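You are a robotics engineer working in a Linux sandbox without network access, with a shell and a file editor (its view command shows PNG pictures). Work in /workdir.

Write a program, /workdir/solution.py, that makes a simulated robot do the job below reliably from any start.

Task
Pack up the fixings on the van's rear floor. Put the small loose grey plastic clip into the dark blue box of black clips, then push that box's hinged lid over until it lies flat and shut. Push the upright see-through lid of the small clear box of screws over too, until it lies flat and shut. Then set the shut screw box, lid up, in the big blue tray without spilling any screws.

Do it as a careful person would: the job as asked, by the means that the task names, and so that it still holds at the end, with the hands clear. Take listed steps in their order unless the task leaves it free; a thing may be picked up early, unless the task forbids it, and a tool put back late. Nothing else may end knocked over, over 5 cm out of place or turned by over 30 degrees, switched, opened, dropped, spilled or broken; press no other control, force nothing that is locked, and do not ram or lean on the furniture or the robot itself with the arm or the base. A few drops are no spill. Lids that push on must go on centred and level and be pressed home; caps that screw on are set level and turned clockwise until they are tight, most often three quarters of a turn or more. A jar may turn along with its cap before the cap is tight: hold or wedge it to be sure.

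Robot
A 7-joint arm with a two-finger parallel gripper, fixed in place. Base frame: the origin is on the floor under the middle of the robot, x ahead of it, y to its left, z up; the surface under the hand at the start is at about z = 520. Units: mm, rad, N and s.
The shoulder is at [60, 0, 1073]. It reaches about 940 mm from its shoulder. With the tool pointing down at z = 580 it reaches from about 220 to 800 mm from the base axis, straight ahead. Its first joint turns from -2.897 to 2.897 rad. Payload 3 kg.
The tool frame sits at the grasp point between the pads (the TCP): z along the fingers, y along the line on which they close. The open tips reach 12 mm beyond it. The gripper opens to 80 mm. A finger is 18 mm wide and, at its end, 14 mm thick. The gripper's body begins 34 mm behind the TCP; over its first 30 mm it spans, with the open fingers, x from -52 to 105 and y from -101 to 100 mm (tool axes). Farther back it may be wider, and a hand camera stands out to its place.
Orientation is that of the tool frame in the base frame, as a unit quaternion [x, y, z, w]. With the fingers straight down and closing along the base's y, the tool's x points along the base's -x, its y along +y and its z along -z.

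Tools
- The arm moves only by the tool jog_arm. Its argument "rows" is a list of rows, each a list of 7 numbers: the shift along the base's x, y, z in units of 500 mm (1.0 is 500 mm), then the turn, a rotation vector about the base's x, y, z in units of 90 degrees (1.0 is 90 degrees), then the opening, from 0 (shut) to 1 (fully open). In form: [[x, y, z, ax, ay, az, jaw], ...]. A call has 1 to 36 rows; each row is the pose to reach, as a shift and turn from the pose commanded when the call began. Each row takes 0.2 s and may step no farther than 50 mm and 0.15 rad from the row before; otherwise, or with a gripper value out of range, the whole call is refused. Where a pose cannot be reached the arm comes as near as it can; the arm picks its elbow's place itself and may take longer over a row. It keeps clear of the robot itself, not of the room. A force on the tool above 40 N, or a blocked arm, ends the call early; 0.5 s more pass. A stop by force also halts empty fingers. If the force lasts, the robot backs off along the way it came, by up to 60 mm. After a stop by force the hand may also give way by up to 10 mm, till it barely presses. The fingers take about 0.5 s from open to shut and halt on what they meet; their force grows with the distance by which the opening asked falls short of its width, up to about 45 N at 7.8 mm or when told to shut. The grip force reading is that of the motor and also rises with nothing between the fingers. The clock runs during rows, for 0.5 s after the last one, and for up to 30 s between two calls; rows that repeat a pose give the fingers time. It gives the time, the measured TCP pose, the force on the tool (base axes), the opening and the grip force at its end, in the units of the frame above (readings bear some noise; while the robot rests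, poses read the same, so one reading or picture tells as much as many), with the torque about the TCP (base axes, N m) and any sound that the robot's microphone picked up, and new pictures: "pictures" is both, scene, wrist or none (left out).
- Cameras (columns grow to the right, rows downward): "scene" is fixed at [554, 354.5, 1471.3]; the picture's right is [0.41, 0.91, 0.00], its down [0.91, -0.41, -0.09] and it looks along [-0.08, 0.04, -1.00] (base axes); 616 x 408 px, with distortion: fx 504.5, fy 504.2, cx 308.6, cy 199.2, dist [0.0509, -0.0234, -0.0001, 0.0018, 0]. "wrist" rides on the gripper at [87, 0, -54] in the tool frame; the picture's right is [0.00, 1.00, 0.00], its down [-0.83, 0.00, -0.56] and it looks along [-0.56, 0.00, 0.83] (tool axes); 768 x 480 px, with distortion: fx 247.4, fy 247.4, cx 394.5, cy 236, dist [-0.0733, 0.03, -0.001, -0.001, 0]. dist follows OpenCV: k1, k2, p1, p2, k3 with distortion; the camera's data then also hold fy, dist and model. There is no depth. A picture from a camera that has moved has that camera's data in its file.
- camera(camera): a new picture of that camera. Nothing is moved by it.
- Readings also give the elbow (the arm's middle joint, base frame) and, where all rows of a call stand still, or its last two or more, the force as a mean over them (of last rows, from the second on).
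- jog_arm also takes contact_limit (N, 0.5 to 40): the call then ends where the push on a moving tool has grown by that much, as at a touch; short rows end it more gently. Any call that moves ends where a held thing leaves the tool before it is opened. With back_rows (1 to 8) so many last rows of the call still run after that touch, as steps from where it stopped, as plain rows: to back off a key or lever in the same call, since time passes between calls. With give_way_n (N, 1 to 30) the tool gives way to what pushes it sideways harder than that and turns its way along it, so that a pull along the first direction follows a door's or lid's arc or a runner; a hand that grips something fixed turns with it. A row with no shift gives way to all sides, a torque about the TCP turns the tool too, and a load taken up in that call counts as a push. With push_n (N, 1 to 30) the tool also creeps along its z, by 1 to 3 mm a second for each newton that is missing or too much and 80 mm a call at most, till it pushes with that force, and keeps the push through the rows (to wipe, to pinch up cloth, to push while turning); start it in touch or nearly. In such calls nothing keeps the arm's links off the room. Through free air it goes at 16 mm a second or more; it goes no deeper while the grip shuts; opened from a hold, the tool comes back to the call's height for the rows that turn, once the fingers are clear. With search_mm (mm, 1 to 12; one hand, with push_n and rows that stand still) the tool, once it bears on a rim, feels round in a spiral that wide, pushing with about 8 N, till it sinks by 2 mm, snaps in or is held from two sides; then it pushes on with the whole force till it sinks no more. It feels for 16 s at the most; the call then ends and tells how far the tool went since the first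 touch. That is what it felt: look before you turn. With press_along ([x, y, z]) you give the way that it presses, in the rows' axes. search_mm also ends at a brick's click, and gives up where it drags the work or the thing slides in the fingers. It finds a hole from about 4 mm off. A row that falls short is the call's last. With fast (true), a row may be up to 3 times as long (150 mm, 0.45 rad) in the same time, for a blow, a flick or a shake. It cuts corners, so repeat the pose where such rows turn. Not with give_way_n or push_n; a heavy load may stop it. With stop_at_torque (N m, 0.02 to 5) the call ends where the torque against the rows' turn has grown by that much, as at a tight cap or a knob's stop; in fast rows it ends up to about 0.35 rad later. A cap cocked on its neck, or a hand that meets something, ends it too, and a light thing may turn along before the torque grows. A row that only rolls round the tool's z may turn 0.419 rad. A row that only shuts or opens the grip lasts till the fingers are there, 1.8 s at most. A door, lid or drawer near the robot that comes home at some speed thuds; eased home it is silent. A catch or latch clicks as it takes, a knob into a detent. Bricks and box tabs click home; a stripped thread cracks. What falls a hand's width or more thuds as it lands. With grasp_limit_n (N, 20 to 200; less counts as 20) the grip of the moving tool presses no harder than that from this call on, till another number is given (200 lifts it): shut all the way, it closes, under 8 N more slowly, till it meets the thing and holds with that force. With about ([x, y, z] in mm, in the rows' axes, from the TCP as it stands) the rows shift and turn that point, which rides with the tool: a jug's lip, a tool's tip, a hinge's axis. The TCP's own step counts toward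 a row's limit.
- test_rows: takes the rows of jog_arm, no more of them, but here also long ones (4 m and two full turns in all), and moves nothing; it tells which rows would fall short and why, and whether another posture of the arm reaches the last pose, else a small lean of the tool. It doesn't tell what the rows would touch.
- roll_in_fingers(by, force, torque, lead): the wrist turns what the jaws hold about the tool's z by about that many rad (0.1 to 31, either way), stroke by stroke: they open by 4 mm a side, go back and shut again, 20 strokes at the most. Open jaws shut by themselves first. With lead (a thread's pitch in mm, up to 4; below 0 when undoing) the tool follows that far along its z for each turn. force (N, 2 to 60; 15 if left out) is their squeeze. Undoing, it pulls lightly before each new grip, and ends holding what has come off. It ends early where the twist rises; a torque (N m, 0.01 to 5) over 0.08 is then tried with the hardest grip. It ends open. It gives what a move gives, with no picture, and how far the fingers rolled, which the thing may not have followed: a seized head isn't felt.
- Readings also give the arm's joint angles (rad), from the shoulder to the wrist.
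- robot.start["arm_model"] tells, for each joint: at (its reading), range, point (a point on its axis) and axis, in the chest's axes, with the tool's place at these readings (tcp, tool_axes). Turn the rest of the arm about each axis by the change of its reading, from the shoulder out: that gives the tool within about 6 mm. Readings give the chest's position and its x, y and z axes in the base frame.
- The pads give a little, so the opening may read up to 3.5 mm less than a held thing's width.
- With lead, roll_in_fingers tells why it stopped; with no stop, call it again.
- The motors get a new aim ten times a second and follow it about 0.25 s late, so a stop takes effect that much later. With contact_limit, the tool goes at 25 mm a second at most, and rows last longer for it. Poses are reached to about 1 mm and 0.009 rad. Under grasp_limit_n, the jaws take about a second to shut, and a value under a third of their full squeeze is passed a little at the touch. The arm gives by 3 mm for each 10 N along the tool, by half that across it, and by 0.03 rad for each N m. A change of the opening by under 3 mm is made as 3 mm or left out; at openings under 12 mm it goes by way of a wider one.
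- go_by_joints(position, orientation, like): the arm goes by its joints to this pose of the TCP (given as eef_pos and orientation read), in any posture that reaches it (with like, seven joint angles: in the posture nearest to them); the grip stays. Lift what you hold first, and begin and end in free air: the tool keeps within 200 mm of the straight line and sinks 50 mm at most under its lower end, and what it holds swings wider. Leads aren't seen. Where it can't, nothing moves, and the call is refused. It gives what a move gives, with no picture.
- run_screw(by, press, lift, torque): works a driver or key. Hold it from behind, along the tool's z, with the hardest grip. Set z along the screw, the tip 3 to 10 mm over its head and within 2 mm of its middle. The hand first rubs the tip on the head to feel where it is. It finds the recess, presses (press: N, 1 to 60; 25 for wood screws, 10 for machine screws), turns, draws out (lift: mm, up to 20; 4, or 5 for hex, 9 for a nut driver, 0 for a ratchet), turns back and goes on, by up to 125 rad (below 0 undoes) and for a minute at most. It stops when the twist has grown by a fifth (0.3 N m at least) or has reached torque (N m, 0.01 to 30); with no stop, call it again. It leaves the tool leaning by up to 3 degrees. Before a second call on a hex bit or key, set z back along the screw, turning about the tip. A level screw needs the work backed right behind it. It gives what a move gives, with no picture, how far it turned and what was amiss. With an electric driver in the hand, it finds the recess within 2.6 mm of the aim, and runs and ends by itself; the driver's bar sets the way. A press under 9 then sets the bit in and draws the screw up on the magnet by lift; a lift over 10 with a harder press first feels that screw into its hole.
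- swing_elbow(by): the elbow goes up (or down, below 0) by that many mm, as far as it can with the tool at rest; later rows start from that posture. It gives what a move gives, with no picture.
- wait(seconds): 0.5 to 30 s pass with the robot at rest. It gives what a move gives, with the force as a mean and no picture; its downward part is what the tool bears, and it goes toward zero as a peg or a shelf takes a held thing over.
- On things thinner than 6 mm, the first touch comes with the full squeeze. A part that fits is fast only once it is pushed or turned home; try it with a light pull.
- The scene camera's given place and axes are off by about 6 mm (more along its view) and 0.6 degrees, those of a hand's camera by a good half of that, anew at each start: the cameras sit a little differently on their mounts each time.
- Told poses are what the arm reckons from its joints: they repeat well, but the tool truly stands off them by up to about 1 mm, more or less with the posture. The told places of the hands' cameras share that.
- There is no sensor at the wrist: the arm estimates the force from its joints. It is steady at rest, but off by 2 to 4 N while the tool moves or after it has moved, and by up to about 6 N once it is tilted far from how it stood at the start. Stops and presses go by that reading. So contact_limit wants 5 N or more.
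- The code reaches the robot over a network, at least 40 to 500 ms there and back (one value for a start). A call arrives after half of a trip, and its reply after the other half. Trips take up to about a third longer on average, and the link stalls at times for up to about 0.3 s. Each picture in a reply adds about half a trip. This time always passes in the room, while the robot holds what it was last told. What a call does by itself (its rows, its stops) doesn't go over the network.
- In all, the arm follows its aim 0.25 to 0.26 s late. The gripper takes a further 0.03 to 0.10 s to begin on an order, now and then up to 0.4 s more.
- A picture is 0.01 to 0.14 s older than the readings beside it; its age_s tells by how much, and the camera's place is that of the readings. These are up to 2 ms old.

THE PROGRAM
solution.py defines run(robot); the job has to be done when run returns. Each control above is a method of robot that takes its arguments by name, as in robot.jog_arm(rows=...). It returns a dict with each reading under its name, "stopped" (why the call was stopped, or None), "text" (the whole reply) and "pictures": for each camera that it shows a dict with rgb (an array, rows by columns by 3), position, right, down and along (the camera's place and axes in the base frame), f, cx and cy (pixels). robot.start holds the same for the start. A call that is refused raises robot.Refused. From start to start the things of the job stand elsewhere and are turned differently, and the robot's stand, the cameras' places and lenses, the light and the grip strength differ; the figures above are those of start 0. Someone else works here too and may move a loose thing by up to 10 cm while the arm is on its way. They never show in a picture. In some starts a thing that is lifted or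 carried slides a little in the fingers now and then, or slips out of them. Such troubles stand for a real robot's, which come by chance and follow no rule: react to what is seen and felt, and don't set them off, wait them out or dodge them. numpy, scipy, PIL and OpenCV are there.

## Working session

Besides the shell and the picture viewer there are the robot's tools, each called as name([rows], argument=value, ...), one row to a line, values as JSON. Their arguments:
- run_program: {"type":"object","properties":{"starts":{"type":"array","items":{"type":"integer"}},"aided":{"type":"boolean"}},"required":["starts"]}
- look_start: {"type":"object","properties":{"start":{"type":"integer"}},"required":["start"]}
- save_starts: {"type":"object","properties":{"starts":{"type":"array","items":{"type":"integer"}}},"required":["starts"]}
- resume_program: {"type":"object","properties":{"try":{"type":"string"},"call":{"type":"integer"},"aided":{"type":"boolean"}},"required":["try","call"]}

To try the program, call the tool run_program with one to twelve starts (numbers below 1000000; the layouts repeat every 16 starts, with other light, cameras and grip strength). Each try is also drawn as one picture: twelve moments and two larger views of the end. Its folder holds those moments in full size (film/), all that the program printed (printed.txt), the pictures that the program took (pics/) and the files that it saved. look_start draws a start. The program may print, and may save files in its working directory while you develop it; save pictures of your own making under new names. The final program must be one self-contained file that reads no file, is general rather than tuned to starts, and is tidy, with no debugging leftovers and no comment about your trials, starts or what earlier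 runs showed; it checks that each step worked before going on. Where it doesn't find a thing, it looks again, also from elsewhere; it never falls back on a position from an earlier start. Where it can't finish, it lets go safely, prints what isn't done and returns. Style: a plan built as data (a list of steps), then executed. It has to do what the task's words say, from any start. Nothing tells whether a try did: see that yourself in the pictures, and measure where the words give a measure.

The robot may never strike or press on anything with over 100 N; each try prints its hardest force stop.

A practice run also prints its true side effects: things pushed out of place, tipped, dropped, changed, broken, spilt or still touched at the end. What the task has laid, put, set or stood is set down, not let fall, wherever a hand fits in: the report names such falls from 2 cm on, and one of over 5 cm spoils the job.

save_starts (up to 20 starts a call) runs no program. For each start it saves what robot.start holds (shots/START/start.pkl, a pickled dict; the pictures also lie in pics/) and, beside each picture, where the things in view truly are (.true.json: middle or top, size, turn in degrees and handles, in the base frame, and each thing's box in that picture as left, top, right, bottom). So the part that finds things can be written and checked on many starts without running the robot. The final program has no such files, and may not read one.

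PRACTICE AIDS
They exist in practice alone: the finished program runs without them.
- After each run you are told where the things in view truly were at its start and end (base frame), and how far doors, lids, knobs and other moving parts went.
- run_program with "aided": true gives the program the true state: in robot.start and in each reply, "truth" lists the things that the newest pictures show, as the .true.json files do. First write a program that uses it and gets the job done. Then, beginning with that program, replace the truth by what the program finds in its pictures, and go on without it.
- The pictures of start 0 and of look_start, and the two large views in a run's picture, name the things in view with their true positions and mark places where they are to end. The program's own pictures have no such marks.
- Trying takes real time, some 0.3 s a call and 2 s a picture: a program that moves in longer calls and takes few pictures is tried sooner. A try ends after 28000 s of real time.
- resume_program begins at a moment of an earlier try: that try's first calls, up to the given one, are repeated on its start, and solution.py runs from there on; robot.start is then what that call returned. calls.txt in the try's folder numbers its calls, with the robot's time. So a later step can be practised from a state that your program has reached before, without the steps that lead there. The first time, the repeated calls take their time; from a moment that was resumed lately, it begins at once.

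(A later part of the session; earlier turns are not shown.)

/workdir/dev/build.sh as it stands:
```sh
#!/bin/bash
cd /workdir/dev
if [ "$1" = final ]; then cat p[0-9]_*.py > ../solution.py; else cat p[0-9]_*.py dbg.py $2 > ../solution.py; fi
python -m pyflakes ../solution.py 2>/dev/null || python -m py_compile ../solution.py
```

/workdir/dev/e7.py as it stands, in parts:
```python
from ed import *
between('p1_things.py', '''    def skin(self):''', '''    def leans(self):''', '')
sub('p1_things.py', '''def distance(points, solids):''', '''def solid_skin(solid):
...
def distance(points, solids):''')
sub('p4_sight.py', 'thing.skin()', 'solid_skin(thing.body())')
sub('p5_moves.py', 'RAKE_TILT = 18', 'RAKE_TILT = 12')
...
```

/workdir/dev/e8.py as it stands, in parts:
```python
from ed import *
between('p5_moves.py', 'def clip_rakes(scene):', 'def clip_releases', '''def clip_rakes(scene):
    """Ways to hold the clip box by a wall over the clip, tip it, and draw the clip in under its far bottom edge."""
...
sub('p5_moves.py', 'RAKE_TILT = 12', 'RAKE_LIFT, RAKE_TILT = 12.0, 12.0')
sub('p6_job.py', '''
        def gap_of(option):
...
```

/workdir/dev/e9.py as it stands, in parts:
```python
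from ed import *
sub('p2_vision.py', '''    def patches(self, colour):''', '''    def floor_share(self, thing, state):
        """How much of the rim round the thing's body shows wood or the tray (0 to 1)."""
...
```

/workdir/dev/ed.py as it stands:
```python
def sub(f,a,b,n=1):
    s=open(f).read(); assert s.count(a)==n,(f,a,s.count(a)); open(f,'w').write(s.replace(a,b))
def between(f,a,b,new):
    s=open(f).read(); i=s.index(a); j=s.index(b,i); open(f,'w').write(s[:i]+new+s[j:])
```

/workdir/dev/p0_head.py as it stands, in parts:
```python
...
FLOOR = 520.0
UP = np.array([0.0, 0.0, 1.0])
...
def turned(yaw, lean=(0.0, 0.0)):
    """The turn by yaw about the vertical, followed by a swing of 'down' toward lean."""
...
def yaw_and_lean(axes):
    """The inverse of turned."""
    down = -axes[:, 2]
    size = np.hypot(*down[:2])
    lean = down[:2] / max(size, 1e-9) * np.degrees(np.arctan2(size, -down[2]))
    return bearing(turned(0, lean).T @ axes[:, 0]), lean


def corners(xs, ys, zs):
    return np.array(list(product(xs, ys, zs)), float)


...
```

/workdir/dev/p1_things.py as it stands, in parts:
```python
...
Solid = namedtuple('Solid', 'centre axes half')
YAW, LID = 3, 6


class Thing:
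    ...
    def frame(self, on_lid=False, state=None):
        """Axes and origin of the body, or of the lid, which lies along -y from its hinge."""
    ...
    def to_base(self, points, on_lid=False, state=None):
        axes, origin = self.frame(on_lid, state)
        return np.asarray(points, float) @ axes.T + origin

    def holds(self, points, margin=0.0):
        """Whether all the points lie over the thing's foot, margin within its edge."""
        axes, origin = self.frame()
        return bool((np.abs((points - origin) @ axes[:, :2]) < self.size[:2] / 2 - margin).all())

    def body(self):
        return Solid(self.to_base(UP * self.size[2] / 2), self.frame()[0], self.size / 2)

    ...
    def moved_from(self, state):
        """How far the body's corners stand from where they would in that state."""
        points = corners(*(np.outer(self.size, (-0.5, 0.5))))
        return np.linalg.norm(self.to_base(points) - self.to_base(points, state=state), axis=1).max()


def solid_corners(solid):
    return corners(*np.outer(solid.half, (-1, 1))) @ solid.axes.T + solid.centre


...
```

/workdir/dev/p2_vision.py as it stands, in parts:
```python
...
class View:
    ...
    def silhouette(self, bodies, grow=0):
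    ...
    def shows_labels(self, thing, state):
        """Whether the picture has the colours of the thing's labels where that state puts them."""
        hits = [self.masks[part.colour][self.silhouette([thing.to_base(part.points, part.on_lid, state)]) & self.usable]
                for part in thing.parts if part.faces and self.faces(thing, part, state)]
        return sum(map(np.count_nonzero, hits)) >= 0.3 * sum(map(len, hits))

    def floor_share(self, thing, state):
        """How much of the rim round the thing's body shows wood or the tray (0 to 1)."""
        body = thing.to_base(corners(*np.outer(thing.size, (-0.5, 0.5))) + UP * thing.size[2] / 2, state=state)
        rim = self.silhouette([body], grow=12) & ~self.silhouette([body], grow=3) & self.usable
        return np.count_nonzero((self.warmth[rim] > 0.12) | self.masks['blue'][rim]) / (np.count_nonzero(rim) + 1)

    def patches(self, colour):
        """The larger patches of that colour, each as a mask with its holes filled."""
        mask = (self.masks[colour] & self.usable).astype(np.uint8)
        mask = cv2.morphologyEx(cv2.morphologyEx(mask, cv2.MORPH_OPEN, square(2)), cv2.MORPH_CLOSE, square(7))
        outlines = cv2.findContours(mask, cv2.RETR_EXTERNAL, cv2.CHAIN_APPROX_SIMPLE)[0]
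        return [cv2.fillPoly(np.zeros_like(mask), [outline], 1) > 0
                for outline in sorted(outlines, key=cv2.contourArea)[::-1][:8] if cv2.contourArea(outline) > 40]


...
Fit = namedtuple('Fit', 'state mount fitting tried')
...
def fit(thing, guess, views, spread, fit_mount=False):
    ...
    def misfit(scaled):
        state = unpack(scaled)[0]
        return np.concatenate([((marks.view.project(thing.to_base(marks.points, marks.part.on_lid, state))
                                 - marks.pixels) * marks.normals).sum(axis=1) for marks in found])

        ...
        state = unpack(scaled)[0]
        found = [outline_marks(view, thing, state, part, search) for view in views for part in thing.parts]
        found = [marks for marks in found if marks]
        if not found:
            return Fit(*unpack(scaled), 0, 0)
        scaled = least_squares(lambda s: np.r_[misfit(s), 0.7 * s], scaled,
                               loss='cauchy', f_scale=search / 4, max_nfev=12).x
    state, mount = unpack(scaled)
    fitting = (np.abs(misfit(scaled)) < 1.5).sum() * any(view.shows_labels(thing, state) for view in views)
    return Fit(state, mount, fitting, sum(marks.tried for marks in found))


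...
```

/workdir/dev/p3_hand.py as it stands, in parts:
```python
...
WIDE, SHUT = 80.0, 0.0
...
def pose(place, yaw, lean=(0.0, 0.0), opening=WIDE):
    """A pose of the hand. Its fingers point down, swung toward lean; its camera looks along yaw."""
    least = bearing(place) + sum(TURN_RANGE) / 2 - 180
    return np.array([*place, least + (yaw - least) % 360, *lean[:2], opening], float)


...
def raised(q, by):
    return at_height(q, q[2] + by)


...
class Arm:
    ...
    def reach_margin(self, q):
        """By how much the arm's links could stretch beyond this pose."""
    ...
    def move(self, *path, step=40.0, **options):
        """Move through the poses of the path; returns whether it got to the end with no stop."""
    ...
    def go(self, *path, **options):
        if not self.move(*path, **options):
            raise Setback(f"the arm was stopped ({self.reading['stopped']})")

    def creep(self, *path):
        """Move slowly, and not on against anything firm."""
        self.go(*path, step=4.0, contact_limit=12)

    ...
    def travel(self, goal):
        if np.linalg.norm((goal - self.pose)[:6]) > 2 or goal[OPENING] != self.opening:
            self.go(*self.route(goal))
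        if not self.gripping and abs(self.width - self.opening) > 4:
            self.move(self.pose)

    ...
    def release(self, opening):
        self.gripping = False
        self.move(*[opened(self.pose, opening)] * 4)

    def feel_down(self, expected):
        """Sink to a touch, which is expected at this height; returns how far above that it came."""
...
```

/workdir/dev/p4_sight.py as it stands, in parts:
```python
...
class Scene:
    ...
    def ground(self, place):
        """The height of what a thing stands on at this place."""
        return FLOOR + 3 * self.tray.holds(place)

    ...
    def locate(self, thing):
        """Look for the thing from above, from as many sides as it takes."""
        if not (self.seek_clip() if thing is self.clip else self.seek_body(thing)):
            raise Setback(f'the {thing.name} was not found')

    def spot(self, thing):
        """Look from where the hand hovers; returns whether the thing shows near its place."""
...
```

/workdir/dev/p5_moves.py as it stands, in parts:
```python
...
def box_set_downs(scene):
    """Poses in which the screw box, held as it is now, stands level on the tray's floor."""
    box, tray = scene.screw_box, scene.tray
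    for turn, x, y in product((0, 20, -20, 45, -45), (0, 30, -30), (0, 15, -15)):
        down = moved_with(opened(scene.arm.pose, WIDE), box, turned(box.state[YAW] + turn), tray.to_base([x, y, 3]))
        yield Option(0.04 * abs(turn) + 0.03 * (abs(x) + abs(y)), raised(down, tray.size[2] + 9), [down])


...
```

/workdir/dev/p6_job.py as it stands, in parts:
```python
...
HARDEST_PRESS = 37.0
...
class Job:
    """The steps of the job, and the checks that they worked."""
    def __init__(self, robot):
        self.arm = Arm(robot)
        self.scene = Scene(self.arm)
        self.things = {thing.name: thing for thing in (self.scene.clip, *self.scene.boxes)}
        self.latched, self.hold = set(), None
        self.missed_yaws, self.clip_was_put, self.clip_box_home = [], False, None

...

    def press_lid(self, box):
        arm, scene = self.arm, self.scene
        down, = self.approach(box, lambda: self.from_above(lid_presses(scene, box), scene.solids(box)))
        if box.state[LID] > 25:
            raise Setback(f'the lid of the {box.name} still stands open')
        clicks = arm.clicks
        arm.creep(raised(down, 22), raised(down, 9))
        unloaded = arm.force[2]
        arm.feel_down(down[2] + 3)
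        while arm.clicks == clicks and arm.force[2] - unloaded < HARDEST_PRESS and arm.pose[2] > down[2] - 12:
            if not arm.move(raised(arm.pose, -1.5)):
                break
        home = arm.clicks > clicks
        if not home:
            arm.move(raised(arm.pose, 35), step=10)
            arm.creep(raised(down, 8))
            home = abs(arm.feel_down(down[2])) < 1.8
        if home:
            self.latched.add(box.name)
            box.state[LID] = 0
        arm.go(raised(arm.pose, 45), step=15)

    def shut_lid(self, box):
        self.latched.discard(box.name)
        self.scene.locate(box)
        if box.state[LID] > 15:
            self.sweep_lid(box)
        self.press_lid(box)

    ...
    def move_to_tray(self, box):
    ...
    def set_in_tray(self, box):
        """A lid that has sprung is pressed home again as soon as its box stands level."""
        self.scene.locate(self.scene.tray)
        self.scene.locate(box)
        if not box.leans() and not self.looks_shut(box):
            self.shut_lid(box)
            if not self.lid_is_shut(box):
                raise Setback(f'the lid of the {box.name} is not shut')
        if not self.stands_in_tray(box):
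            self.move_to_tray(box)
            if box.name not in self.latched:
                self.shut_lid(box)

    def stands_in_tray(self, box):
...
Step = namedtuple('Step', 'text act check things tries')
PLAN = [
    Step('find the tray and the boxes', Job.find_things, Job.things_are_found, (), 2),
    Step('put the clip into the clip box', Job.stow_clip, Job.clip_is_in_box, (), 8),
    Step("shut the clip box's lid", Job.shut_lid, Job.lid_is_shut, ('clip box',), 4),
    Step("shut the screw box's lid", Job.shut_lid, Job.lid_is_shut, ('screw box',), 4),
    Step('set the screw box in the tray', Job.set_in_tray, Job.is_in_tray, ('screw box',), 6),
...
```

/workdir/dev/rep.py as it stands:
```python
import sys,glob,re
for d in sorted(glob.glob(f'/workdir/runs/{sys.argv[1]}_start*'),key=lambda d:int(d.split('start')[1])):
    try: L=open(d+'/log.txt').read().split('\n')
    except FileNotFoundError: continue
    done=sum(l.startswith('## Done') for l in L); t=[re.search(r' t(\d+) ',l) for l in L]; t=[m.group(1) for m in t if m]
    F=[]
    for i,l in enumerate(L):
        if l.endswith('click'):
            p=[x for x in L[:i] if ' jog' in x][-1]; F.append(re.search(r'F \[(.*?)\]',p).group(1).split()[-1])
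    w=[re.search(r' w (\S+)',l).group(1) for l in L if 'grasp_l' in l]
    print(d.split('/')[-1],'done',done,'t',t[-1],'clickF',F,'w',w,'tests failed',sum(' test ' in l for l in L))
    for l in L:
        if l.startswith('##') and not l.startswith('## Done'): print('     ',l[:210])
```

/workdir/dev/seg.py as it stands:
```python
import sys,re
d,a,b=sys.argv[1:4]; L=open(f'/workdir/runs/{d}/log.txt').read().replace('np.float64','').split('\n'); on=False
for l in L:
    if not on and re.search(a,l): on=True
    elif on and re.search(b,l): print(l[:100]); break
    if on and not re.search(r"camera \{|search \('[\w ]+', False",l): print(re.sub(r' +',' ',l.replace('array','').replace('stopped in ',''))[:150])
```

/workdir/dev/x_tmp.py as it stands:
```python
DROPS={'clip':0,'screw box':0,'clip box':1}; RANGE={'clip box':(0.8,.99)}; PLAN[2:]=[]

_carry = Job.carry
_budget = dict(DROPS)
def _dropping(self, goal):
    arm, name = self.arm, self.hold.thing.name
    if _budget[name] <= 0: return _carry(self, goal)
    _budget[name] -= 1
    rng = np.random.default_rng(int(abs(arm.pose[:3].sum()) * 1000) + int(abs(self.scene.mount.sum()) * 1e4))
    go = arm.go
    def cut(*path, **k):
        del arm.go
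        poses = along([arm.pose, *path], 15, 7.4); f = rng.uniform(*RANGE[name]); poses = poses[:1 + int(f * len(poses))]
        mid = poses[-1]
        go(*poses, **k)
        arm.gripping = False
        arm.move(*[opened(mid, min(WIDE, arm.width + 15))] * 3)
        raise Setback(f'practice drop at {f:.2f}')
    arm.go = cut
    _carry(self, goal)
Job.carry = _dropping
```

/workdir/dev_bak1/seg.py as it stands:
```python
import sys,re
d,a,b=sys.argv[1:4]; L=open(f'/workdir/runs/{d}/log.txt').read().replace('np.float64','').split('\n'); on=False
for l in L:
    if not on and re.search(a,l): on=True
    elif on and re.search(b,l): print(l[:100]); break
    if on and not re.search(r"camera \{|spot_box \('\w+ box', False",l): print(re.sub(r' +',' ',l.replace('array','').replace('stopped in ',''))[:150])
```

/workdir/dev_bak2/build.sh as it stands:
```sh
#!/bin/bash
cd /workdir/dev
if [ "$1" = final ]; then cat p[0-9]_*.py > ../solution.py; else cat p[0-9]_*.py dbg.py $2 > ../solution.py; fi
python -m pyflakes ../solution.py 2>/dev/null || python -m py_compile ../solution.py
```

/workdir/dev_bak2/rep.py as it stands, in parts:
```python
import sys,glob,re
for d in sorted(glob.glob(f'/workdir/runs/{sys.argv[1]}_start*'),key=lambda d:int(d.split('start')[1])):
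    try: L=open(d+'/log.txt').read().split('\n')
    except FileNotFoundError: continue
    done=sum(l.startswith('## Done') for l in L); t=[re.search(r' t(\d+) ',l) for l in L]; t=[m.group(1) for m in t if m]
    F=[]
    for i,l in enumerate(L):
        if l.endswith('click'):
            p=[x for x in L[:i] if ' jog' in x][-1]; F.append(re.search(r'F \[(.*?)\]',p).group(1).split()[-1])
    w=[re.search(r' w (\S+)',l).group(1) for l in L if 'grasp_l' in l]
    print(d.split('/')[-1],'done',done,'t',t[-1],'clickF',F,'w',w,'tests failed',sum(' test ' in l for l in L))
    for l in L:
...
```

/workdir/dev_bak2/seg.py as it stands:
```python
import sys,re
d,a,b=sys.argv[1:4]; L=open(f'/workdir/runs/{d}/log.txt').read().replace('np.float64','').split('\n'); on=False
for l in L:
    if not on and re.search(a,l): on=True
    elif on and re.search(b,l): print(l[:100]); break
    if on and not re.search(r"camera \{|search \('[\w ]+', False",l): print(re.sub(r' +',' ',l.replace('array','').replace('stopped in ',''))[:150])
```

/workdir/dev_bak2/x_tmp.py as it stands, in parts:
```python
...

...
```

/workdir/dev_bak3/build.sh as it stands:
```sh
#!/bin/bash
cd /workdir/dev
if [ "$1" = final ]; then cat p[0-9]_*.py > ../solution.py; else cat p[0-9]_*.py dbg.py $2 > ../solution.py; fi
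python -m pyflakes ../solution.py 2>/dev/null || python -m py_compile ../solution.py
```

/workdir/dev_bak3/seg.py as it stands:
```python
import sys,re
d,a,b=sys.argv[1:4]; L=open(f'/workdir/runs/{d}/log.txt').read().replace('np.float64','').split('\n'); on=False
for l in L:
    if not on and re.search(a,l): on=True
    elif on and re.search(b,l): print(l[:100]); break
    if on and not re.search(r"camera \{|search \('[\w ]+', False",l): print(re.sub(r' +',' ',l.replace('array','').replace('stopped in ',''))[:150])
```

```bash
cd /workdir/dev; cat > e10.py <<'EOF'
from ed import *
between('p2_vision.py', '    def floor_share(self', '    def patches(self', '''    def shows_floor_round(self, thing, state):
        """Whether wood or the tray lies round the place where that state puts the thing."""
        body = [solid_corners(thing.body(state))]
        rim = self.silhouette(body, grow=12) & ~self.silhouette(body, grow=3) & self.usable
        return np.count_nonzero((self.warmth[rim] > 0.12) | self.masks['blue'][rim]) >= 0.5 * np.count_nonzero(rim)

''')
sub('p2_vision.py', '''    fitting = (np.abs(misfit(scaled)) < 1.5).sum() * any(view.shows_labels(thing, state) for view in views)
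    return Fit(state, mount, fitting, sum(marks.tried for marks in found))''', '''    borne_out = any(view.shows_labels(thing, state) and view.shows_floor_round(thing, state) for view in views)
    return Fit(state, mount, borne_out * (np.abs(misfit(scaled)) < 1.5).sum(), sum(marks.tried for marks in found))''')
sub('p1_things.py', '''    def body(self):
        return Solid(self.to_base(UP * self.size[2] / 2), self.frame()[0], self.size / 2)''', '''    def body(self, state=None):
        return Solid(self.to_base(UP * self.size[2] / 2, state=state), self.frame(state=state)[0], self.size / 2)''')
sub('p1_things.py', '''        points = corners(*(np.outer(self.size, (-0.5, 0.5))))
        return np.linalg.norm(self.to_base(points) - self.to_base(points, state=state), axis=1).max()''', '''        return np.linalg.norm(solid_corners(self.body()) - solid_corners(self.body(state)), axis=1).max()''')
sub('p4_sight.py', 'return FLOOR + 3 * self.tray.holds(place)', 'return FLOOR + TRAY_FLOOR * self.tray.holds(place)')
sub('p5_moves.py', 'tray.to_base([x, y, 3]))', 'tray.to_base([x, y, TRAY_FLOOR]))')
sub('p1_things.py', 'YAW, LID = 3, 6\n', 'YAW, LID = 3, 6\nTRAY_FLOOR = 3.5    # the thickness of the tray\'s bottom\n')
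between('p6_job.py', '        clicks = arm.clicks\n', '    def shut_lid', '''        clicks, enough = arm.clicks, self.latch_forces.pop(box.name, HARDEST_PRESS)
        arm.creep(raised(down, 22), raised(down, 9))
        unloaded, push = arm.force[2], 0
        arm.feel_down(down[2] + 3)
        while arm.clicks == clicks and (push := arm.force[2] - unloaded) < enough and arm.pose[2] > down[2] - 12:
            if not arm.move(raised(arm.pose, -1.5)):
                break
        if arm.clicks > clicks:
            home, enough = True, np.clip(push + 12, 20, HARDEST_PRESS)
        else:
            arm.move(raised(arm.pose, 35), step=10)
            arm.creep(raised(down, 8))
            home = abs(arm.feel_down(down[2])) < 1.8
        if home:
            self.latched.add(box.name)
            self.latch_forces[box.name], box.state[LID] = enough, 0
        arm.go(raised(arm.pose, 45), step=15)

''')
sub('p6_job.py', '''    def press_lid(self, box):
''', '''    def press_lid(self, box):
        """Press till the latch clicks. With no click, the height at which the lid is felt tells if it is home."""
''')
sub('p6_job.py', "self.latched, self.hold = set(), None", "self.latched, self.latch_forces, self.hold = set(), {}, None")
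sub('p6_job.py', '''            self.move_to_tray(box)
            if box.name not in self.latched:
                self.shut_lid(box)
''', '''            self.move_to_tray(box)
            self.shut_lid(box)
''')
sub('p6_job.py', '''"""A lid that has sprung is pressed home again as soon as its box stands level."""''', '''"""A grip or a fall may ease the lid, so it is pressed home again whenever the box has come to stand level."""''')
EOF
python e10.py; python --version; ./build.sh dbg; sed -n '/def press_lid/,/def clear_hand/p' p6_job.py
```

```text
Python 3.13.15
    def press_lid(self, box):
        """Press till the latch clicks. With no click, the height at which the lid is felt tells if it is home."""
        arm, scene = self.arm, self.scene
        down, = self.approach(box, lambda: self.from_above(lid_presses(scene, box), scene.solids(box)))
        if box.state[LID] > 25:
            raise Setback(f'the lid of the {box.name} still stands open')
        clicks, enough = arm.clicks, self.latch_forces.pop(box.name, HARDEST_PRESS)
        arm.creep(raised(down, 22), raised(down, 9))
        unloaded, push = arm.force[2], 0
        arm.feel_down(down[2] + 3)
        while arm.clicks == clicks and (push := arm.force[2] - unloaded) < enough and arm.pose[2] > down[2] - 12:
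            if not arm.move(raised(arm.pose, -1.5)):
                break
        if arm.clicks > clicks:
            home, enough = True, np.clip(push + 12, 20, HARDEST_PRESS)
        else:
            arm.move(raised(arm.pose, 35), step=10)
            arm.creep(raised(down, 8))
            home = abs(arm.feel_down(down[2])) < 1.8
        if home:
            self.latched.add(box.name)
            self.latch_forces[box.name], box.state[LID] = enough, 0
        arm.go(raised(arm.pose, 45), step=15)

    def shut_lid(self, box):
        self.latched.discard(box.name)
        self.scene.locate(box)
        if box.state[LID] > 15:
            self.sweep_lid(box)
        self.press_lid(box)

    def looks_shut(self, box):
        return box.name in self.latched and box.state[LID] < LID_SHUT

    def lid_is_shut(self, box):
        self.scene.locate(box)
        return self.looks_shut(box)

    def pick_box(self, box):
        arm, scene = self.arm, self.scene

        def gap_of(option):
            grip = option.path[-1]
            gap = clearance([at_height(option.hover, SAFE_Z), option.hover, grip], scene.solids(box))
            return min(gap, distance(from_tool(BODY_SKIN, grip), [box.body(), box.lid()]))

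        arm.creep(*self.approach(box, lambda: choose(arm, box_grasps(scene), gap_of, arm.route)))
        self.take(box, BOX_WIDTHS, 40)

    def move_to_tray(self, box):
        arm, scene = self.arm, self.scene
        self.pick_box(box)
        option = self.from_above(box_set_downs(scene), scene.solids(box), load=self.hold.load)
        if option is None:
            raise Setback(f'there is no free way for the {box.name} to the tray')
        self.carry(option.hover)
        if arm.feel_down(option.path[0][2]) > 20:
            raise Setback(f'the {box.name} met something on its way down')
        self.check_hold()
        self.loosen(WIDE)
        arm.go(raised(arm.pose, 50), step=12)

    def set_in_tray(self, box):
        """A grip or a fall may ease the lid, so it is pressed home again whenever the box has come to stand level."""
        self.scene.locate(self.scene.tray)
        self.scene.locate(box)
        if not box.leans() and not self.looks_shut(box):
            self.shut_lid(box)
            if not self.lid_is_shut(box):
                raise Setback(f'the lid of the {box.name} is not shut')
        if not self.stands_in_tray(box):
            self.move_to_tray(box)
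            self.shut_lid(box)

    def stands_in_tray(self, box):
        return not box.leans() and self.scene.tray.holds(solid_corners(box.body()), margin=1)

    def is_in_tray(self, box):
        return self.lid_is_shut(box) and self.stands_in_tray(box)

    def clear_hand(self):
```

run_program(starts=[34,35,36,49], aided=true)

```text
start 34: the program ran to its end; ended at 188 s after 123 calls; force stops 0; side effects: none; picture: runs/029_start34/film.png
truly, at the start (base frame, mm): curtain clip middle [653.0, 441.0, 523.0], turned -45.0 degrees; clip box middle [700.0, 318.0, 543.0], turned -45.0 degrees; clip box lid middle [745.0, 363.0, 612.0], turned to 110.0 degrees (shut 0.0, open 110.0); screw box lid middle [573.0, 589.0, 585.0], turned to 90.0 degrees (shut 0.0, open 150.0); screw box middle [580.0, 555.0, 535.0], turned 12.0 degrees; bonded parts tray top [438.0, 424.0, 523.0], turned -45.0 degrees; bonded parts tray middle [438.0, 424.0, 535.0], turned -45.0 degrees
truly, at the end (base frame, mm): clip box middle [700.0, 319.0, 543.0], turned -45.0 degrees; clip box lid middle [699.0, 317.0, 568.0], turned to -0.0 degrees (shut 0.0, open 110.0); screw box lid middle [437.0, 426.0, 556.0], turned to -0.0 degrees (shut 0.0, open 150.0); screw box middle [437.0, 426.0, 539.0], turned 12.0 degrees; bonded parts tray top [438.0, 424.0, 523.0], turned -45.0 degrees; screw middle [429.0, 403.0, 549.0], turned -163.0 degrees; screw middle [453.0, 408.0, 549.0], turned -165.0 degrees; screw middle [421.0, 441.0, 549.0], turned 17.0 degrees; screw middle [445.0, 446.0, 549.0], turned -174.0 degrees; screw middle [402.0, 411.0, 549.0], turned -174.0 degrees; screw middle [474.0, 426.0, 549.0], turned -167.0 degrees; screw middle [405.0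, 398.0, 549.0], turned -164.0 degrees; screw middle [476.0, 413.0, 549.0], turned 10.0 degrees; screw middle [397.0, 436.0, 549.0], turned 8.0 degrees; screw middle [469.0, 451.0, 549.0], turned -168.0 degrees; screw middle [434.0, 410.0, 543.0], turned 104.0 degrees
truly, parts that move: clip box lid turns from 0 (shut) to 110 (open) degrees: 110 at the start, -0 to 110 on the way, -0 at the end; screw box lid turns from 0 (shut) to 150 (open) degrees: 90 at the start, -0 to 90 on the way, -0 at the end

start 35: the program ran to its end; ended at 242 s after 158 calls; force stops 0; side effects: none; picture: runs/029_start35/film.png
truly, at the start (base frame, mm): curtain clip middle [617.0, 476.0, 523.0], turned -45.0 degrees; clip box middle [665.0, 354.0, 543.0], turned -45.0 degrees; clip box lid middle [710.0, 399.0, 612.0], turned to 110.0 degrees (shut 0.0, open 110.0); screw box lid middle [538.0, 624.0, 585.0], turned to 90.0 degrees (shut 0.0, open 150.0); screw box middle [545.0, 590.0, 535.0], turned 12.0 degrees; bonded parts tray top [403.0, 460.0, 523.0], turned -45.0 degrees; insulating tape middle [679.0, 170.0, 529.0], turned -45.0 degrees; trim clip middle [646.0, 335.0, 534.0], turned -45.0 degrees; trim clip middle [627.0, 355.0, 534.0], turned -45.0 degrees; trim clip middle [667.0, 316.0, 534.0], turned -45.0 degrees; trim clip middle [663.0, 356.0, 534.0], turned -45.0 degrees; trim clip middle [646.0, 372.0, 534.0], turned -45.0 degrees; trim clip middle [684.0, 336.0, 534.0], turned -45.0 degrees
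truly, at the end (base frame, mm): clip box middle [665.0, 354.0, 543.0], turned -45.0 degrees; clip box lid middle [664.0, 352.0, 568.0], turned to -0.0 degrees (shut 0.0, open 110.0); screw box lid middle [401.0, 460.0, 556.0], turned to -0.0 degrees (shut 0.0, open 150.0); screw box middle [401.0, 460.0, 539.0], turned 11.0 degrees; bonded parts tray top [403.0, 460.0, 523.0], turned -45.0 degrees; screw middle [391.0, 450.0, 549.0], turned 3.0 degrees; screw middle [413.0, 451.0, 549.0], turned -172.0 degrees; screw middle [415.0, 445.0, 549.0], turned -171.0 degrees; screw middle [394.0, 439.0, 549.0], turned -167.0 degrees; screw middle [437.0, 451.0, 549.0], turned -176.0 degrees; screw middle [439.0, 445.0, 549.0], turned 4.0 degrees; screw middle [367.0, 439.0, 549.0], turned -170.0 degrees; screw middle [420.0, 450.0, 543.0], turned 103.0 degrees; screw middle [377.0, 442.0, 543.0], turned 103.0 degrees; screw middle [365.0, 440.0, 543.0], turned -79.0 degrees; screw middle [443.0, 453.0, 543.0], turned -87.0 degrees
truly, parts that move: clip box lid turns from 0 (shut) to 110 (open) degrees: 110 at the start, -0 to 110 on the way, -0 at the end; screw box lid turns from 0 (shut) to 150 (open) degrees: 90 at the start, -0 to 90 on the way, -0 at the end
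Setback at "set the screw box in the tray": the arm was stopped (stopped in row 6: the held thing left the tool; the commanded pose is now the measured one)

start 36: the program ran to its end; ended at 204 s after 112 calls; force stops 0; side effects: none; picture: runs/029_start36/film.png
truly, at the start (base frame, mm): curtain clip middle [688.0, 405.0, 523.0], turned -45.0 degrees; clip box middle [735.0, 283.0, 543.0], turned -45.0 degrees; clip box lid middle [780.0, 328.0, 612.0], turned to 110.0 degrees (shut 0.0, open 110.0); screw box lid middle [609.0, 554.0, 585.0], turned to 90.0 degrees (shut 0.0, open 150.0); screw box middle [616.0, 520.0, 535.0], turned 12.0 degrees; bonded parts tray top [474.0, 389.0, 523.0], turned -45.0 degrees; bonded parts tray middle [474.0, 389.0, 535.0], turned -45.0 degrees; screw middle [584.0, 493.0, 545.0], turned -164.0 degrees; screw middle [581.0, 506.0, 545.0], turned -174.0 degrees; screw middle [579.0, 519.0, 545.0], turned -174.0 degrees; screw middle [608.0, 498.0, 545.0], turned -163.0 degrees; trim clip middle [697.0, 284.0, 534.0], turned -45.0 degrees; screw middle [576.0, 531.0, 545.0], turned 8.0 degrees; screw middle [605.0, 511.0, 545.0], turned 7.0 degrees; screw middle [613.0, 505.0, 539.0], turned 104.0 degrees; screw middle [603.0, 524.0, 545.0], turned 12.0 degrees
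truly, at the end (base frame, mm): clip box middle [736.0, 283.0, 543.0], turned -45.0 degrees; clip box lid middle [735.0, 282.0, 568.0], turned to -0.0 degrees (shut 0.0, open 110.0); screw box lid middle [472.0, 387.0, 556.0], turned to -0.0 degrees (shut 0.0, open 150.0); screw box middle [472.0, 387.0, 539.0], turned 12.0 degrees; bonded parts tray top [474.0, 389.0, 523.0], turned -45.0 degrees; screw middle [464.0, 366.0, 549.0], turned -163.0 degrees; screw middle [488.0, 371.0, 549.0], turned -165.0 degrees; screw middle [456.0, 404.0, 549.0], turned 17.0 degrees; screw middle [480.0, 409.0, 549.0], turned -175.0 degrees; screw middle [437.0, 374.0, 549.0], turned -175.0 degrees; screw middle [509.0, 389.0, 549.0], turned -167.0 degrees; screw middle [440.0, 361.0, 549.0], turned -164.0 degrees; screw middle [512.0, 376.0, 549.0], turned 10.0 degrees; screw middle [432.0, 399.0, 549.0], turned 8.0 degrees; screw middle [504.0, 414.0, 549.0], turned -168.0 degrees; screw middle [491.0, 377.0, 543.0], turned 108.0 degrees
truly, parts that move: clip box lid turns from 0 (shut) to 110 (open) degrees: 110 at the start, -0 to 110 on the way, -0 at the end; screw box lid turns from 0 (shut) to 150 (open) degrees: 90 at the start, -0 to 90 on the way, -0 at the end

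start 49: the program ran to its end; ended at 184 s after 119 calls; force stops 1, the hardest at 40 N; side effects: none; picture: runs/029_start49/film.png
truly, at the start (base frame, mm): curtain clip middle [773.0, 0.0, 523.0], turned -90.0 degrees; clip box middle [720.0, -120.0, 543.0], turned -90.0 degrees; clip box lid middle [784.0, -120.0, 612.0], turned to 110.0 degrees (shut 0.0, open 110.0); screw box lid middle [822.0, 161.0, 585.0], turned to 90.0 degrees (shut 0.0, open 150.0); screw box middle [803.0, 132.0, 535.0], turned -33.0 degrees; bonded parts tray top [610.0, 140.0, 523.0], turned -90.0 degrees; bonded parts tray middle [610.0, 140.0, 535.0], turned -90.0 degrees; screw middle [762.0, 136.0, 545.0], turned 151.0 degrees; screw middle [769.0, 147.0, 545.0], turned 141.0 degrees; screw middle [763.0, 141.0, 539.0], turned -124.0 degrees; screw middle [782.0, 122.0, 545.0], turned 152.0 degrees; screw middle [776.0, 157.0, 545.0], turned 141.0 degrees; screw middle [782.0, 129.0, 539.0], turned -126.0 degrees; trim clip middle [694.0, -92.0, 534.0], turned -90.0 degrees; screw middle [789.0, 133.0, 545.0], turned -38.0 degrees; screw middle [783.0, 168.0, 545.0], turned -37.0 degrees
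truly, at the end (base frame, mm): clip box middle [720.0, -120.0, 543.0], turned -90.0 degrees; clip box lid middle [718.0, -120.0, 568.0], turned to -0.0 degrees (shut 0.0, open 110.0); screw box lid middle [611.0, 141.0, 556.0], turned to -0.0 degrees (shut 0.0, open 150.0); screw box middle [611.0, 141.0, 539.0], turned -33.0 degrees; bonded parts tray top [610.0, 140.0, 523.0], turned -90.0 degrees; screw middle [590.0, 132.0, 549.0], turned 152.0 degrees; screw middle [611.0, 119.0, 549.0], turned 150.0 degrees; screw middle [611.0, 165.0, 549.0], turned -28.0 degrees; screw middle [632.0, 151.0, 549.0], turned 141.0 degrees; screw middle [638.0, 116.0, 549.0], turned 148.0 degrees; screw middle [570.0, 146.0, 549.0], turned 151.0 degrees; screw middle [632.0, 106.0, 549.0], turned -35.0 degrees; screw middle [591.0, 178.0, 549.0], turned -37.0 degrees; screw middle [652.0, 138.0, 549.0], turned 148.0 degrees; screw middle [617.0, 121.0, 543.0], turned 63.0 degrees; screw middle [651.0, 132.0, 543.0], turned -116.0 degrees
truly, parts that move: clip box lid turns from 0 (shut) to 110 (open) degrees: 110 at the start, -0 to 110 on the way, -0 at the end; screw box lid turns from 0 (shut) to 150 (open) degrees: 90 at the start, -0 to 90 on the way, -0 at the end
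```

```bash
cd /workdir/dev; python rep.py 029; python seg.py 029_start34 'box_set_downs' 'zzz' | grep -v "search ('[tc]" | cut -c1-135 | head -60
```

```text
029_start34 done 6 t 188 clickF ['7.9', '7.9'] w ['25.1', '66.1'] tests failed 0
029_start35 done 6 t 242 clickF ['11.8', '8.3', '8.7'] w ['25.8', '66.4', '66.1'] tests failed 0
      ## Setback at "set the screw box in the tray": the arm was stopped (stopped in row 6: the held thing left the tool; the commanded pose is now the measured one)
029_start36 done 6 t 204 clickF ['8.4', '3.4', '-0.6'] w ['25.1', '66.0'] tests failed 0
029_start49 done 6 t 184 clickF ['6.', '14.3'] w ['24.6', '65.9'] tests failed 0
 choose box_set_downs (0.0, ([437.7, 425.1, 547.6, 191.7, 24.3, 4.8, 80. ]), (23.1), (136.8)) (0.0s)
 97 t149 jog17 [437.7 425.3 587. ] F [-1.1 1.7 -3.2] w 66.1 
 TRUTH screw box ([436.0, 425.0, 577.0], 12.0, 0)
 98 t154 jog22 {'contact': 5} [437.8 425.5 564.9] F [-0.9 -0.6 -3.2] w 66.1 
 TRUTH screw box ([436.0, 425.0, 555.0], 12.0, 0)
 99 t158 jog22 {'contact': 5} [437.6 425.3 548.9] F [-0.2 0.4 -0.6] w 66.1 row 18: TOUCH 
 TRUTH screw box ([436.0, 425.0, 539.0], 12.0, 0)
 100 t160 jog4 [437.6 425.3 548.9] F [-0.6 0.1 -0.7] w 80.2 
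 101 t161 jog5 [437.5 424.8 599. ] F [-0.2 0.6 -1. ] w 80.2 
 103 t165 jog17 [438.1 422.3 699.9] F [-0.2 0.1 0. ] w 80.2 
 search ('screw box', True, ([436.5, 425.7, 523.5, 11.7, 0. , 0. , 3.8])) (0.3s)
 choose lid_presses ((0.0), ([441.1, 403.5, 568.8, 101.7, 0. , 0. , 0. ]), (52.8), (156.6)) (0.0s)
 106 t167 jog5 [441.1 404. 609.2] F [-0.4 -0.2 -0.3] w 0.0 
 spot ('screw box', True, ([435.9, 425.7, 523.5, 11.7, 0. , 0. , 2.7])) (0.1s)
 108 t170 jog9 {'contact': 12} [440.8 403. 577.6] F [-0.4 1. 1. ] w 0.0 
 109 t173 jog12 {'contact': 5} [440.9 403.3 569.2] F [-0.5 0.2 0. ] w 0.0 row 12: TOUCH 
 110 t174 jog1 [440.9 403.4 569.2] F [-0.8 -0.4 2.4] w 0.0 
 111 t175 jog1 [441. 403.4 569.2] F [-1.4 0. 6.6] w 0.0 
 112 t175 jog1 [441. 403.4 569.1] F [-1.8 -0.7 8.8] w 0.0 
 113 t176 jog1 [441. 403.4 569.1] F [-3.4 -2.3 14.1] w 0.0 
 114 t177 jog1 [441.1 403.5 569. ] F [-4. -3. 16.2] w 0.0 
 115 t178 jog1 [441.3 403.7 569. ] F [-5.4 -4.4 21.8] w 0.0 
 116 t179 jog4 [440.3 402.6 594.6] F [-0.4 0. -1.5] w 0.0 
 117 t180 jog5 {'contact': 12} [440.3 403.5 577. ] F [ 0.7 -1.1 0.1] w 0.0 
 118 t183 jog15 {'contact': 5} [441.1 404.4 569.2] F [-0.2 -1.2 0.7] w 0.0 row 11: TOUCH 
 119 t184 jog3 [440.6 403.9 613.8] F [-0.9 -1.3 -0.7] w 0.0 
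 121 t186 jog5 [436.5 422.9 700.7] F [-0.3 -0.7 0.3] w 79.4 
 search ('screw box', True, ([436.8, 426.3, 523.5, 11.7, 0. , 0. , 3.3])) (0.3s)
## Done: set the screw box in the tray
 123 t188 jog2 [436.5 422.8 754.5] F [ 0.3 -1.4 -1.2] w 79.4 
## Done: take the hand away
```

```bash
cd /workdir/dev; python seg.py 029_start36 'Done: shut the clip' 'zzz' | grep -v "search ('[tc]" | cut -c1-135 | sed -n 9,70p; python seg.py 029_start35 'box_grasps' 'lid_presses' | grep -v "search ('[tc]" | cut -c1-135
```

```text
 63 t117 jog16 {'contact': 12} [630.2 458.9 573.6] F [ 0.7 -0.6 -0.6] w 79.5 
 TRUTH screw box lid 10.3
 64 t119 jog2 [630. 459.4 613.5] F [ 2.5 0. -1.7] w 79.5 
 choose lid_presses ((1.0), ([625.1, 507.8, 568.1, 191.9, 9.2, 7.7, 0. ]), (39.8), (11.0)) (0.0s)
 66 t122 jog8 [625.2 508.9 608.6] F [ 1.1 -1.4 -3.1] w 37.6 
 67 t123 jog1 [625.5 507.7 608.5] F [ 1.9 -2.1 -1.6] w 0.0 
 spot ('screw box', True, ([614.7, 518.9, 520. , 11.9, 0. , 0. , 7.2])) (0.1s)
 69 t126 jog9 {'contact': 12} [622.9 508.8 576.6] F [ 1.8 -1.2 -1.7] w 0.0 
 TRUTH screw box lid 9.3
 70 t130 jog12 {'contact': 5} [624.4 509.1 569.1] F [ 0.2 -0.3 1.4] w 0.0 row 12: TOUCH 
 TRUTH screw box lid 2.7
 71 t131 jog1 [623.9 509. 568.2] F [ 0.2 -0.8 3.4] w 0.0 
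 72 t132 jog1 [623.4 508.4 566.3] F [1.8 0.3 1.7] w 0.0 click
 TRUTH screw box lid -0.0
 73 t133 jog3 [623.4 508.4 610. ] F [ 0.5 0.4 -3.3] w 0.0 
 75 t138 jog17 [614.8 517. 700. ] F [ 2.2 0.4 -1.5] w 79.9 
 search ('screw box', True, ([615.6, 517.9, 520. , 11.8, 0. , 0. , 2.5])) (0.3s)
## Done: shut the screw box's lid
 78 t141 jog7 [473.9 382.1 700. ] F [ 0.4 -2. -0.2] w 79.9 
 search ('screw box', True, ([615.4, 517.7, 520. , 11.7, 0. , 0. , 2.5])) (0.0s)
 81 t144 jog7 [615.7 514.7 700. ] F [ 0.5 0. -0.2] w 79.9 
 search ('screw box', True, ([615.6, 517.8, 520. , 11.7, 0. , 0. , 3. ])) (0.3s)
 choose box_grasps ((7.5), ([609.7, 516.5, 573. , 191.7, 19.6, 4.1, 80. ]), (9.1), (6.0)) (0.3s)
 84 t149 jog17 [609.2 516.6 586.5] F [ 1.1 -0.6 -2. ] w 79.9 
 spot ('screw box', True, ([615.5, 518.4, 520. , 11.8, 0. , 0. , 2. ])) (0.1s)
 86 t153 jog12 {'contact': 12} [609.8 516.9 540.9] F [ 1.9 -1.2 -1. ] w 79.9 
 87 t155 jog4 {'grasp_l': 40} [610.2 516.9 541.1] F [ 1.9 -0.9 -0.6] w 66.0 
 TRUTH screw box lid 13.1
 TRUTH screw box ([615.0, 518.0, 535.0], 12.0, 0)
 choose box_set_downs (0.0, ([467.5, 384.3, 544.6, 191.5, 19.6, 3.7, 80. ]), (21.2), (139.8)) (0.0s)
 90 t159 jog17 [467.4 385.1 583.1] F [-0.8 -0.5 -3.6] w 66.0 
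 TRUTH screw box ([472.0, 387.0, 577.0], 12.0, 0)
 91 t165 jog22 {'contact': 5} [467.7 385.1 561.7] F [ 0.4 -0.9 -3.5] w 66.0 
 TRUTH screw box ([473.0, 387.0, 555.0], 12.0, 0)
 92 t169 jog22 {'contact': 5} [467.4 384.5 545.5] F [ 0.8 -0.4 -0.8] w 66.0 row 19: TOUCH 
 TRUTH screw box ([472.0, 387.0, 539.0], 12.0, 0)
 93 t171 jog4 [467.1 384.7 545.5] F [ 0.1 -0.3 -1.2] w 79.9 
 94 t173 jog5 [467.6 384.8 595.4] F [ 2.3 -0.3 -2.7] w 79.9 
 96 t177 jog17 [473. 383.2 699.8] F [ 2. -0.3 -0.7] w 79.9 
 search ('screw box', True, ([471.5, 385.1, 523.5, 11.6, 0. , 0. , 15.4])) (0.3s)
 choose lid_sweeps ((0.4), ([482.4, 332.2, 598.7, 191.6, 0. , 0. , 80. ]), (12.2), (177.6)) (0.1s)
 99 t182 jog15 [482.9 332.3 634.2] F [ 1.6 -1.3 -1. ] w 79.9 
 spot ('screw box', True, ([470.8, 386.3, 523.5, 11.5, 0. , 0. , 13. ])) (0.1s)
 101 t186 jog16 {'contact': 12} [482.7 326.2 577.4] F [ 3.5 0.3 -2. ] w 79.9 
 TRUTH screw box lid 8.7
 102 t187 jog2 [481.7 326.2 617.2] F [ 0.8 -1.8 -2.5] w 79.9 
 choose lid_presses ((0.0), ([475.3, 364. , 568.8, 191.5, 0. , 0. , 0. ]), (53.1), (158.5)) (0.0s)
 104 t190 jog6 [476.8 364.6 609.6] F [ 1.5 -0.8 -0.5] w 0.0 
 spot ('screw box', True, ([470.3, 386.2, 523.5, 11.4, 0. , 0. , 7.1])) (0.1s)
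 106 t193 jog9 {'contact': 12} [474. 363.7 577.9] F [ 2.1 -1.1 -0.6] w 0.0 
 TRUTH screw box lid 7.9
 107 t196 jog13 {'contact': 5} [474.3 363.4 568.6] F [ 1.2 -2. 0.9] w 0.0 row 13: TOUCH click
 TRUTH screw box lid -0.0
 108 t197 jog3 [474.2 363.3 612.9] F [ 0.7 0.4 -0.2] w 0.0 
 110 t202 jog17 [471.4 383.8 700.9] F [ 2.1 0.1 -0.5] w 79.5 
 search ('screw box', True, ([471.7, 385.3, 523.5, 11.5, 0. , 0. , 3.2])) (0.3s)
## Done: set the screw box in the tray
 112 t204 jog2 [470.8 383.4 754.2] F [ 1.2 -1.6 -0.9] w 79.5 
## Done: take the hand away

 choose box_grasps ((8.5), ([538.1, 591.1, 576. , 191.8, 24.5, 5.1, 80. ]), (9.4), (3.5)) (0.4s)
 92 t148 jog17 [537.6 590.3 589. ] F [ 1.2 -1.3 0.6] w 80.1 
 spot ('screw box', True, ([544.2, 592.5, 520. , 12. , 0. , 0. , 2.6])) (0.1s)
 94 t152 jog12 {'contact': 12} [538.6 591.6 544.6] F [ 0.5 -1.4 1.6] w 80.1 
 95 t154 jog4 {'grasp_l': 40} [538.6 591.5 544.4] F [ 0.9 -1.1 1.6] w 66.4 
 TRUTH screw box ([545.0, 592.0, 535.0], 12.0, 0)
 choose box_set_downs (0.0, ([393.7, 459. , 547.9, 191.5, 24.3, 5.2, 80. ]), (20.3), (138.2)) (0.0s)
 98 t156 jog18 [514.1 569.9 587. ] F [ 1.8 -0.4 1.2] w 0.0 row 6: the held thing left the tool 
 TRUTH screw box lid 11.0
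 TRUTH screw box ([541.0, 597.0, 535.0], 12.0, 0)
## Setback at "set the screw box in the tray": the arm was stopped (row 6: the held thing left the tool; the commanded pose is now the 
 99 t157 jog1 [514. 570. 586.8] F [ 1.4 -0.8 1.7] w 0.0 
 100 t158 jog4 [514. 570. 586.8] F [ 1.4 -0.9 1.6] w 14.0 
 101 t161 jog8 [513.9 569.8 695. ] F [-0.5 -2.5 -0.2] w 14.0 
 103 t163 jog6 [402.8 460.6 700.5] F [ 0.8 -2.2 0.7] w 79.8 
 106 t167 jog14 [520. 568.2 699.4] F [-0.1 -0.8 -0.1] w 79.8 
 search ('screw box', True, ([540.5, 598.5, 520. , 11.4, 0. , 0. , 13.2])) (0.3s)
 109 t169 jog3 [541.1 595.1 699.8] F [ 0.9 -1.9 0.2] w 79.8 
 search ('screw box', True, ([540.3, 598.4, 520. , 11.5, 0. , 0. , 13.6])) (0.3s)
    choose lid_presses ((1.0), array([554.8, 584.4, 568.5, 101.5,   8. ,   8.9,   0. ]), (32.3), (5.
```

```bash
cd /workdir/dev; cat > x_grip.py <<'EOF'

def _lid(job):
    r = job.arm.reading
    T = {t['name']: t for t in r.get('truth', [])}
    return (T['screw box lid']['now'] if 'screw box lid' in T else None, T['screw box']['tilt'] if 'screw box' in T else None, T['screw box']['centre'][2] if 'screw box' in T else None)

def _exp(job):
    arm, scene = job.arm, job.scene; box = scene.screw_box
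    for z, tilt, x in TRIALS:
        scene.locate(box)
        axes = box.frame()[0]
        yaw, lean = yaw_and_lean(axes @ turned(180, (tilt, 0)))
        grip = pose(box.to_base([x, 0, z]), yaw, lean)
        if arm.reach_margin(grip) < 1: print('out of reach', z, tilt, x); continue
        arm.travel(raised(grip, 45)); scene.spot(box); grip[:2] = box.to_base([x, 0, z])[:2]
        arm.creep(raised(grip, 32), grip); arm.grip(FORCE); a = _lid(job); w = arm.width
        arm.move(raised(arm.pose, 30), step=15); b = _lid(job)
        arm.move(raised(grip, 4) * [1,1,1,1,1,1,0], step=15); arm.feel_down(grip[2]); arm.release(WIDE); c = _lid(job)
        arm.move(raised(arm.pose, 45), step=15)
        print('z', z, 'tilt', tilt, 'x', x, 'w', w, a, b, c)
        if c[0] is None or c[0] > 0.5:
            job.shut_lid(box)
PLAN[1:] = [Step('exp', _exp, Job.things_are_found, (), 1)]
EOF
(echo "FORCE=40; TRIALS=[(z,t,0) for t in (0,20) for z in (14+t/10,17,19,21,23,25,27,30)]"; cat x_grip.py) > x_tmp.py; ./build.sh dbg x_tmp.py; tail -3 ../runs/029_start36/calls.txt
```

```text
110 201.8 s jog_arm
111 202.0 s camera
112 203.7 s jog_arm
```

resume_program(try="029_start36", call=112, aided=true)

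```text
start 36: the program ran to its end; ended at 607 s after 226 calls; force stops 1, the hardest at 42 N; side effects: none; picture: runs/030_start36/film.png
truly, at the start (base frame, mm): curtain clip middle [688.0, 405.0, 523.0], turned -45.0 degrees; clip box middle [735.0, 283.0, 543.0], turned -45.0 degrees; clip box lid middle [780.0, 328.0, 612.0], turned to 110.0 degrees (shut 0.0, open 110.0); screw box lid middle [609.0, 554.0, 585.0], turned to 90.0 degrees (shut 0.0, open 150.0); screw box middle [616.0, 520.0, 535.0], turned 12.0 degrees; bonded parts tray top [474.0, 389.0, 523.0], turned -45.0 degrees; bonded parts tray middle [474.0, 389.0, 535.0], turned -45.0 degrees; screw middle [584.0, 493.0, 545.0], turned -164.0 degrees; screw middle [581.0, 506.0, 545.0], turned -174.0 degrees; screw middle [579.0, 519.0, 545.0], turned -174.0 degrees; screw middle [608.0, 498.0, 545.0], turned -163.0 degrees; trim clip middle [697.0, 284.0, 534.0], turned -45.0 degrees; screw middle [576.0, 531.0, 545.0], turned 8.0 degrees; screw middle [605.0, 511.0, 545.0], turned 7.0 degrees; screw middle [613.0, 505.0, 539.0], turned 104.0 degrees; screw middle [603.0, 524.0, 545.0], turned 12.0 degrees
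truly, at the end (base frame, mm): clip box middle [736.0, 283.0, 543.0], turned -45.0 degrees; clip box lid middle [735.0, 282.0, 568.0], turned to -0.0 degrees (shut 0.0, open 110.0); screw box lid middle [491.0, 371.0, 556.0], turned to 0.3 degrees (shut 0.0, open 150.0); screw box middle [491.0, 371.0, 539.0], turned 12.0 degrees; bonded parts tray top [474.0, 389.0, 523.0], turned -45.0 degrees; screw middle [497.0, 392.0, 549.0], turned -164.0 degrees; screw middle [474.0, 387.0, 549.0], turned 11.0 degrees; screw middle [496.0, 398.0, 549.0], turned -166.0 degrees; screw middle [506.0, 369.0, 543.0], turned 102.0 degrees; screw middle [473.0, 393.0, 549.0], turned 9.0 degrees; screw middle [490.0, 389.0, 543.0], turned 104.0 degrees; screw middle [482.0, 387.0, 543.0], turned 100.0 degrees; screw middle [501.0, 391.0, 543.0], turned -77.0 degrees; screw middle [523.0, 384.0, 549.0], turned -163.0 degrees; screw middle [526.0, 374.0, 549.0], turned 14.0 degrees; screw middle [518.0, 370.0, 543.0], turned 108.0 degrees
truly, parts that move: clip box lid turns from 0 (shut) to 110 (open) degrees: 110 at the start, -0 to 110 on the way, -0 at the end; screw box lid turns from 0 (shut) to 150 (open) degrees: 90 at the start, -0 to 90 on the way, 0.3 at the end
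z 14.0 tilt 0 x 0 w 66.0 (-0.0, 0, 539.0) (-0.0, 0, 569.0) (-0.0, 0, 539.0)
z 17 tilt 0 x 0 w 66.0 (-0.0, 0, 539.0) (-0.0, 0, 569.0) (-0.0, 0, 539.0)
z 19 tilt 0 x 0 w 66.0 (-0.0, 0, 539.0) (-0.0, 0, 570.0) (-0.0, 0, 539.0)
z 21 tilt 0 x 0 w 66.0 (-0.0, 0, 539.0) (-0.0, 0, 569.0) (-0.0, 0, 539.0)
z 23 tilt 0 x 0 w 66.0 (-0.0, 0, 539.0) (-0.0, 0, 569.0) (0.0, 0, 539.0)
z 25 tilt 0 x 0 w 65.3 (0.4, 0, 539.0) (0.4, 0, 569.0) (0.7, 0, 539.0)
z 27 tilt 0 x 0 w 66.3 (0.0, 0, 539.0) (1.1, 1, 568.0) (0.0, 0, 539.0)
z 30 tilt 0 x 0 w 66.0 (-0.0, 0, 539.0) (0.0, 0, 568.0) (-0.0, 0, 539.0)
z 16.0 tilt 20 x 0 w 66.0 (-0.0, 0, 539.0) (-0.0, 0, 569.0) (-0.0, 0, 539.0)
z 17 tilt 20 x 0 w 66.0 (-0.0, 0, 539.0) (-0.0, 0, 569.0) (-0.0, 0, 539.0)
z 19 tilt 20 x 0 w 66.0 (-0.0, 0, 539.0) (-0.0, 0, 569.0) (0.0, 0, 539.0)
z 21 tilt 20 x 0 w 66.0 (-0.0, 0, 539.0) (-0.0, 0, 569.0) (-0.0, 0, 539.0)
z 23 tilt 20 x 0 w 66.0 (-0.0, 0, 539.0) (-0.0, 0, 568.0) (-0.0, 0, 539.0)
z 25 tilt 20 x 0 w 66.3 (0.0, 0, 539.0) (0.2, 0, 569.0) (0.0, 0, 539.0)
z 27 tilt 20 x 0 w 66.3 (0.1, 0, 539.0) (1.2, 1, 569.0) (0.1, 0, 539.0)
z 30 tilt 20 x 0 w 66.0 (0.1, 0, 539.0) (0.9, 1, 568.0) (0.3, 0, 539.0)
```

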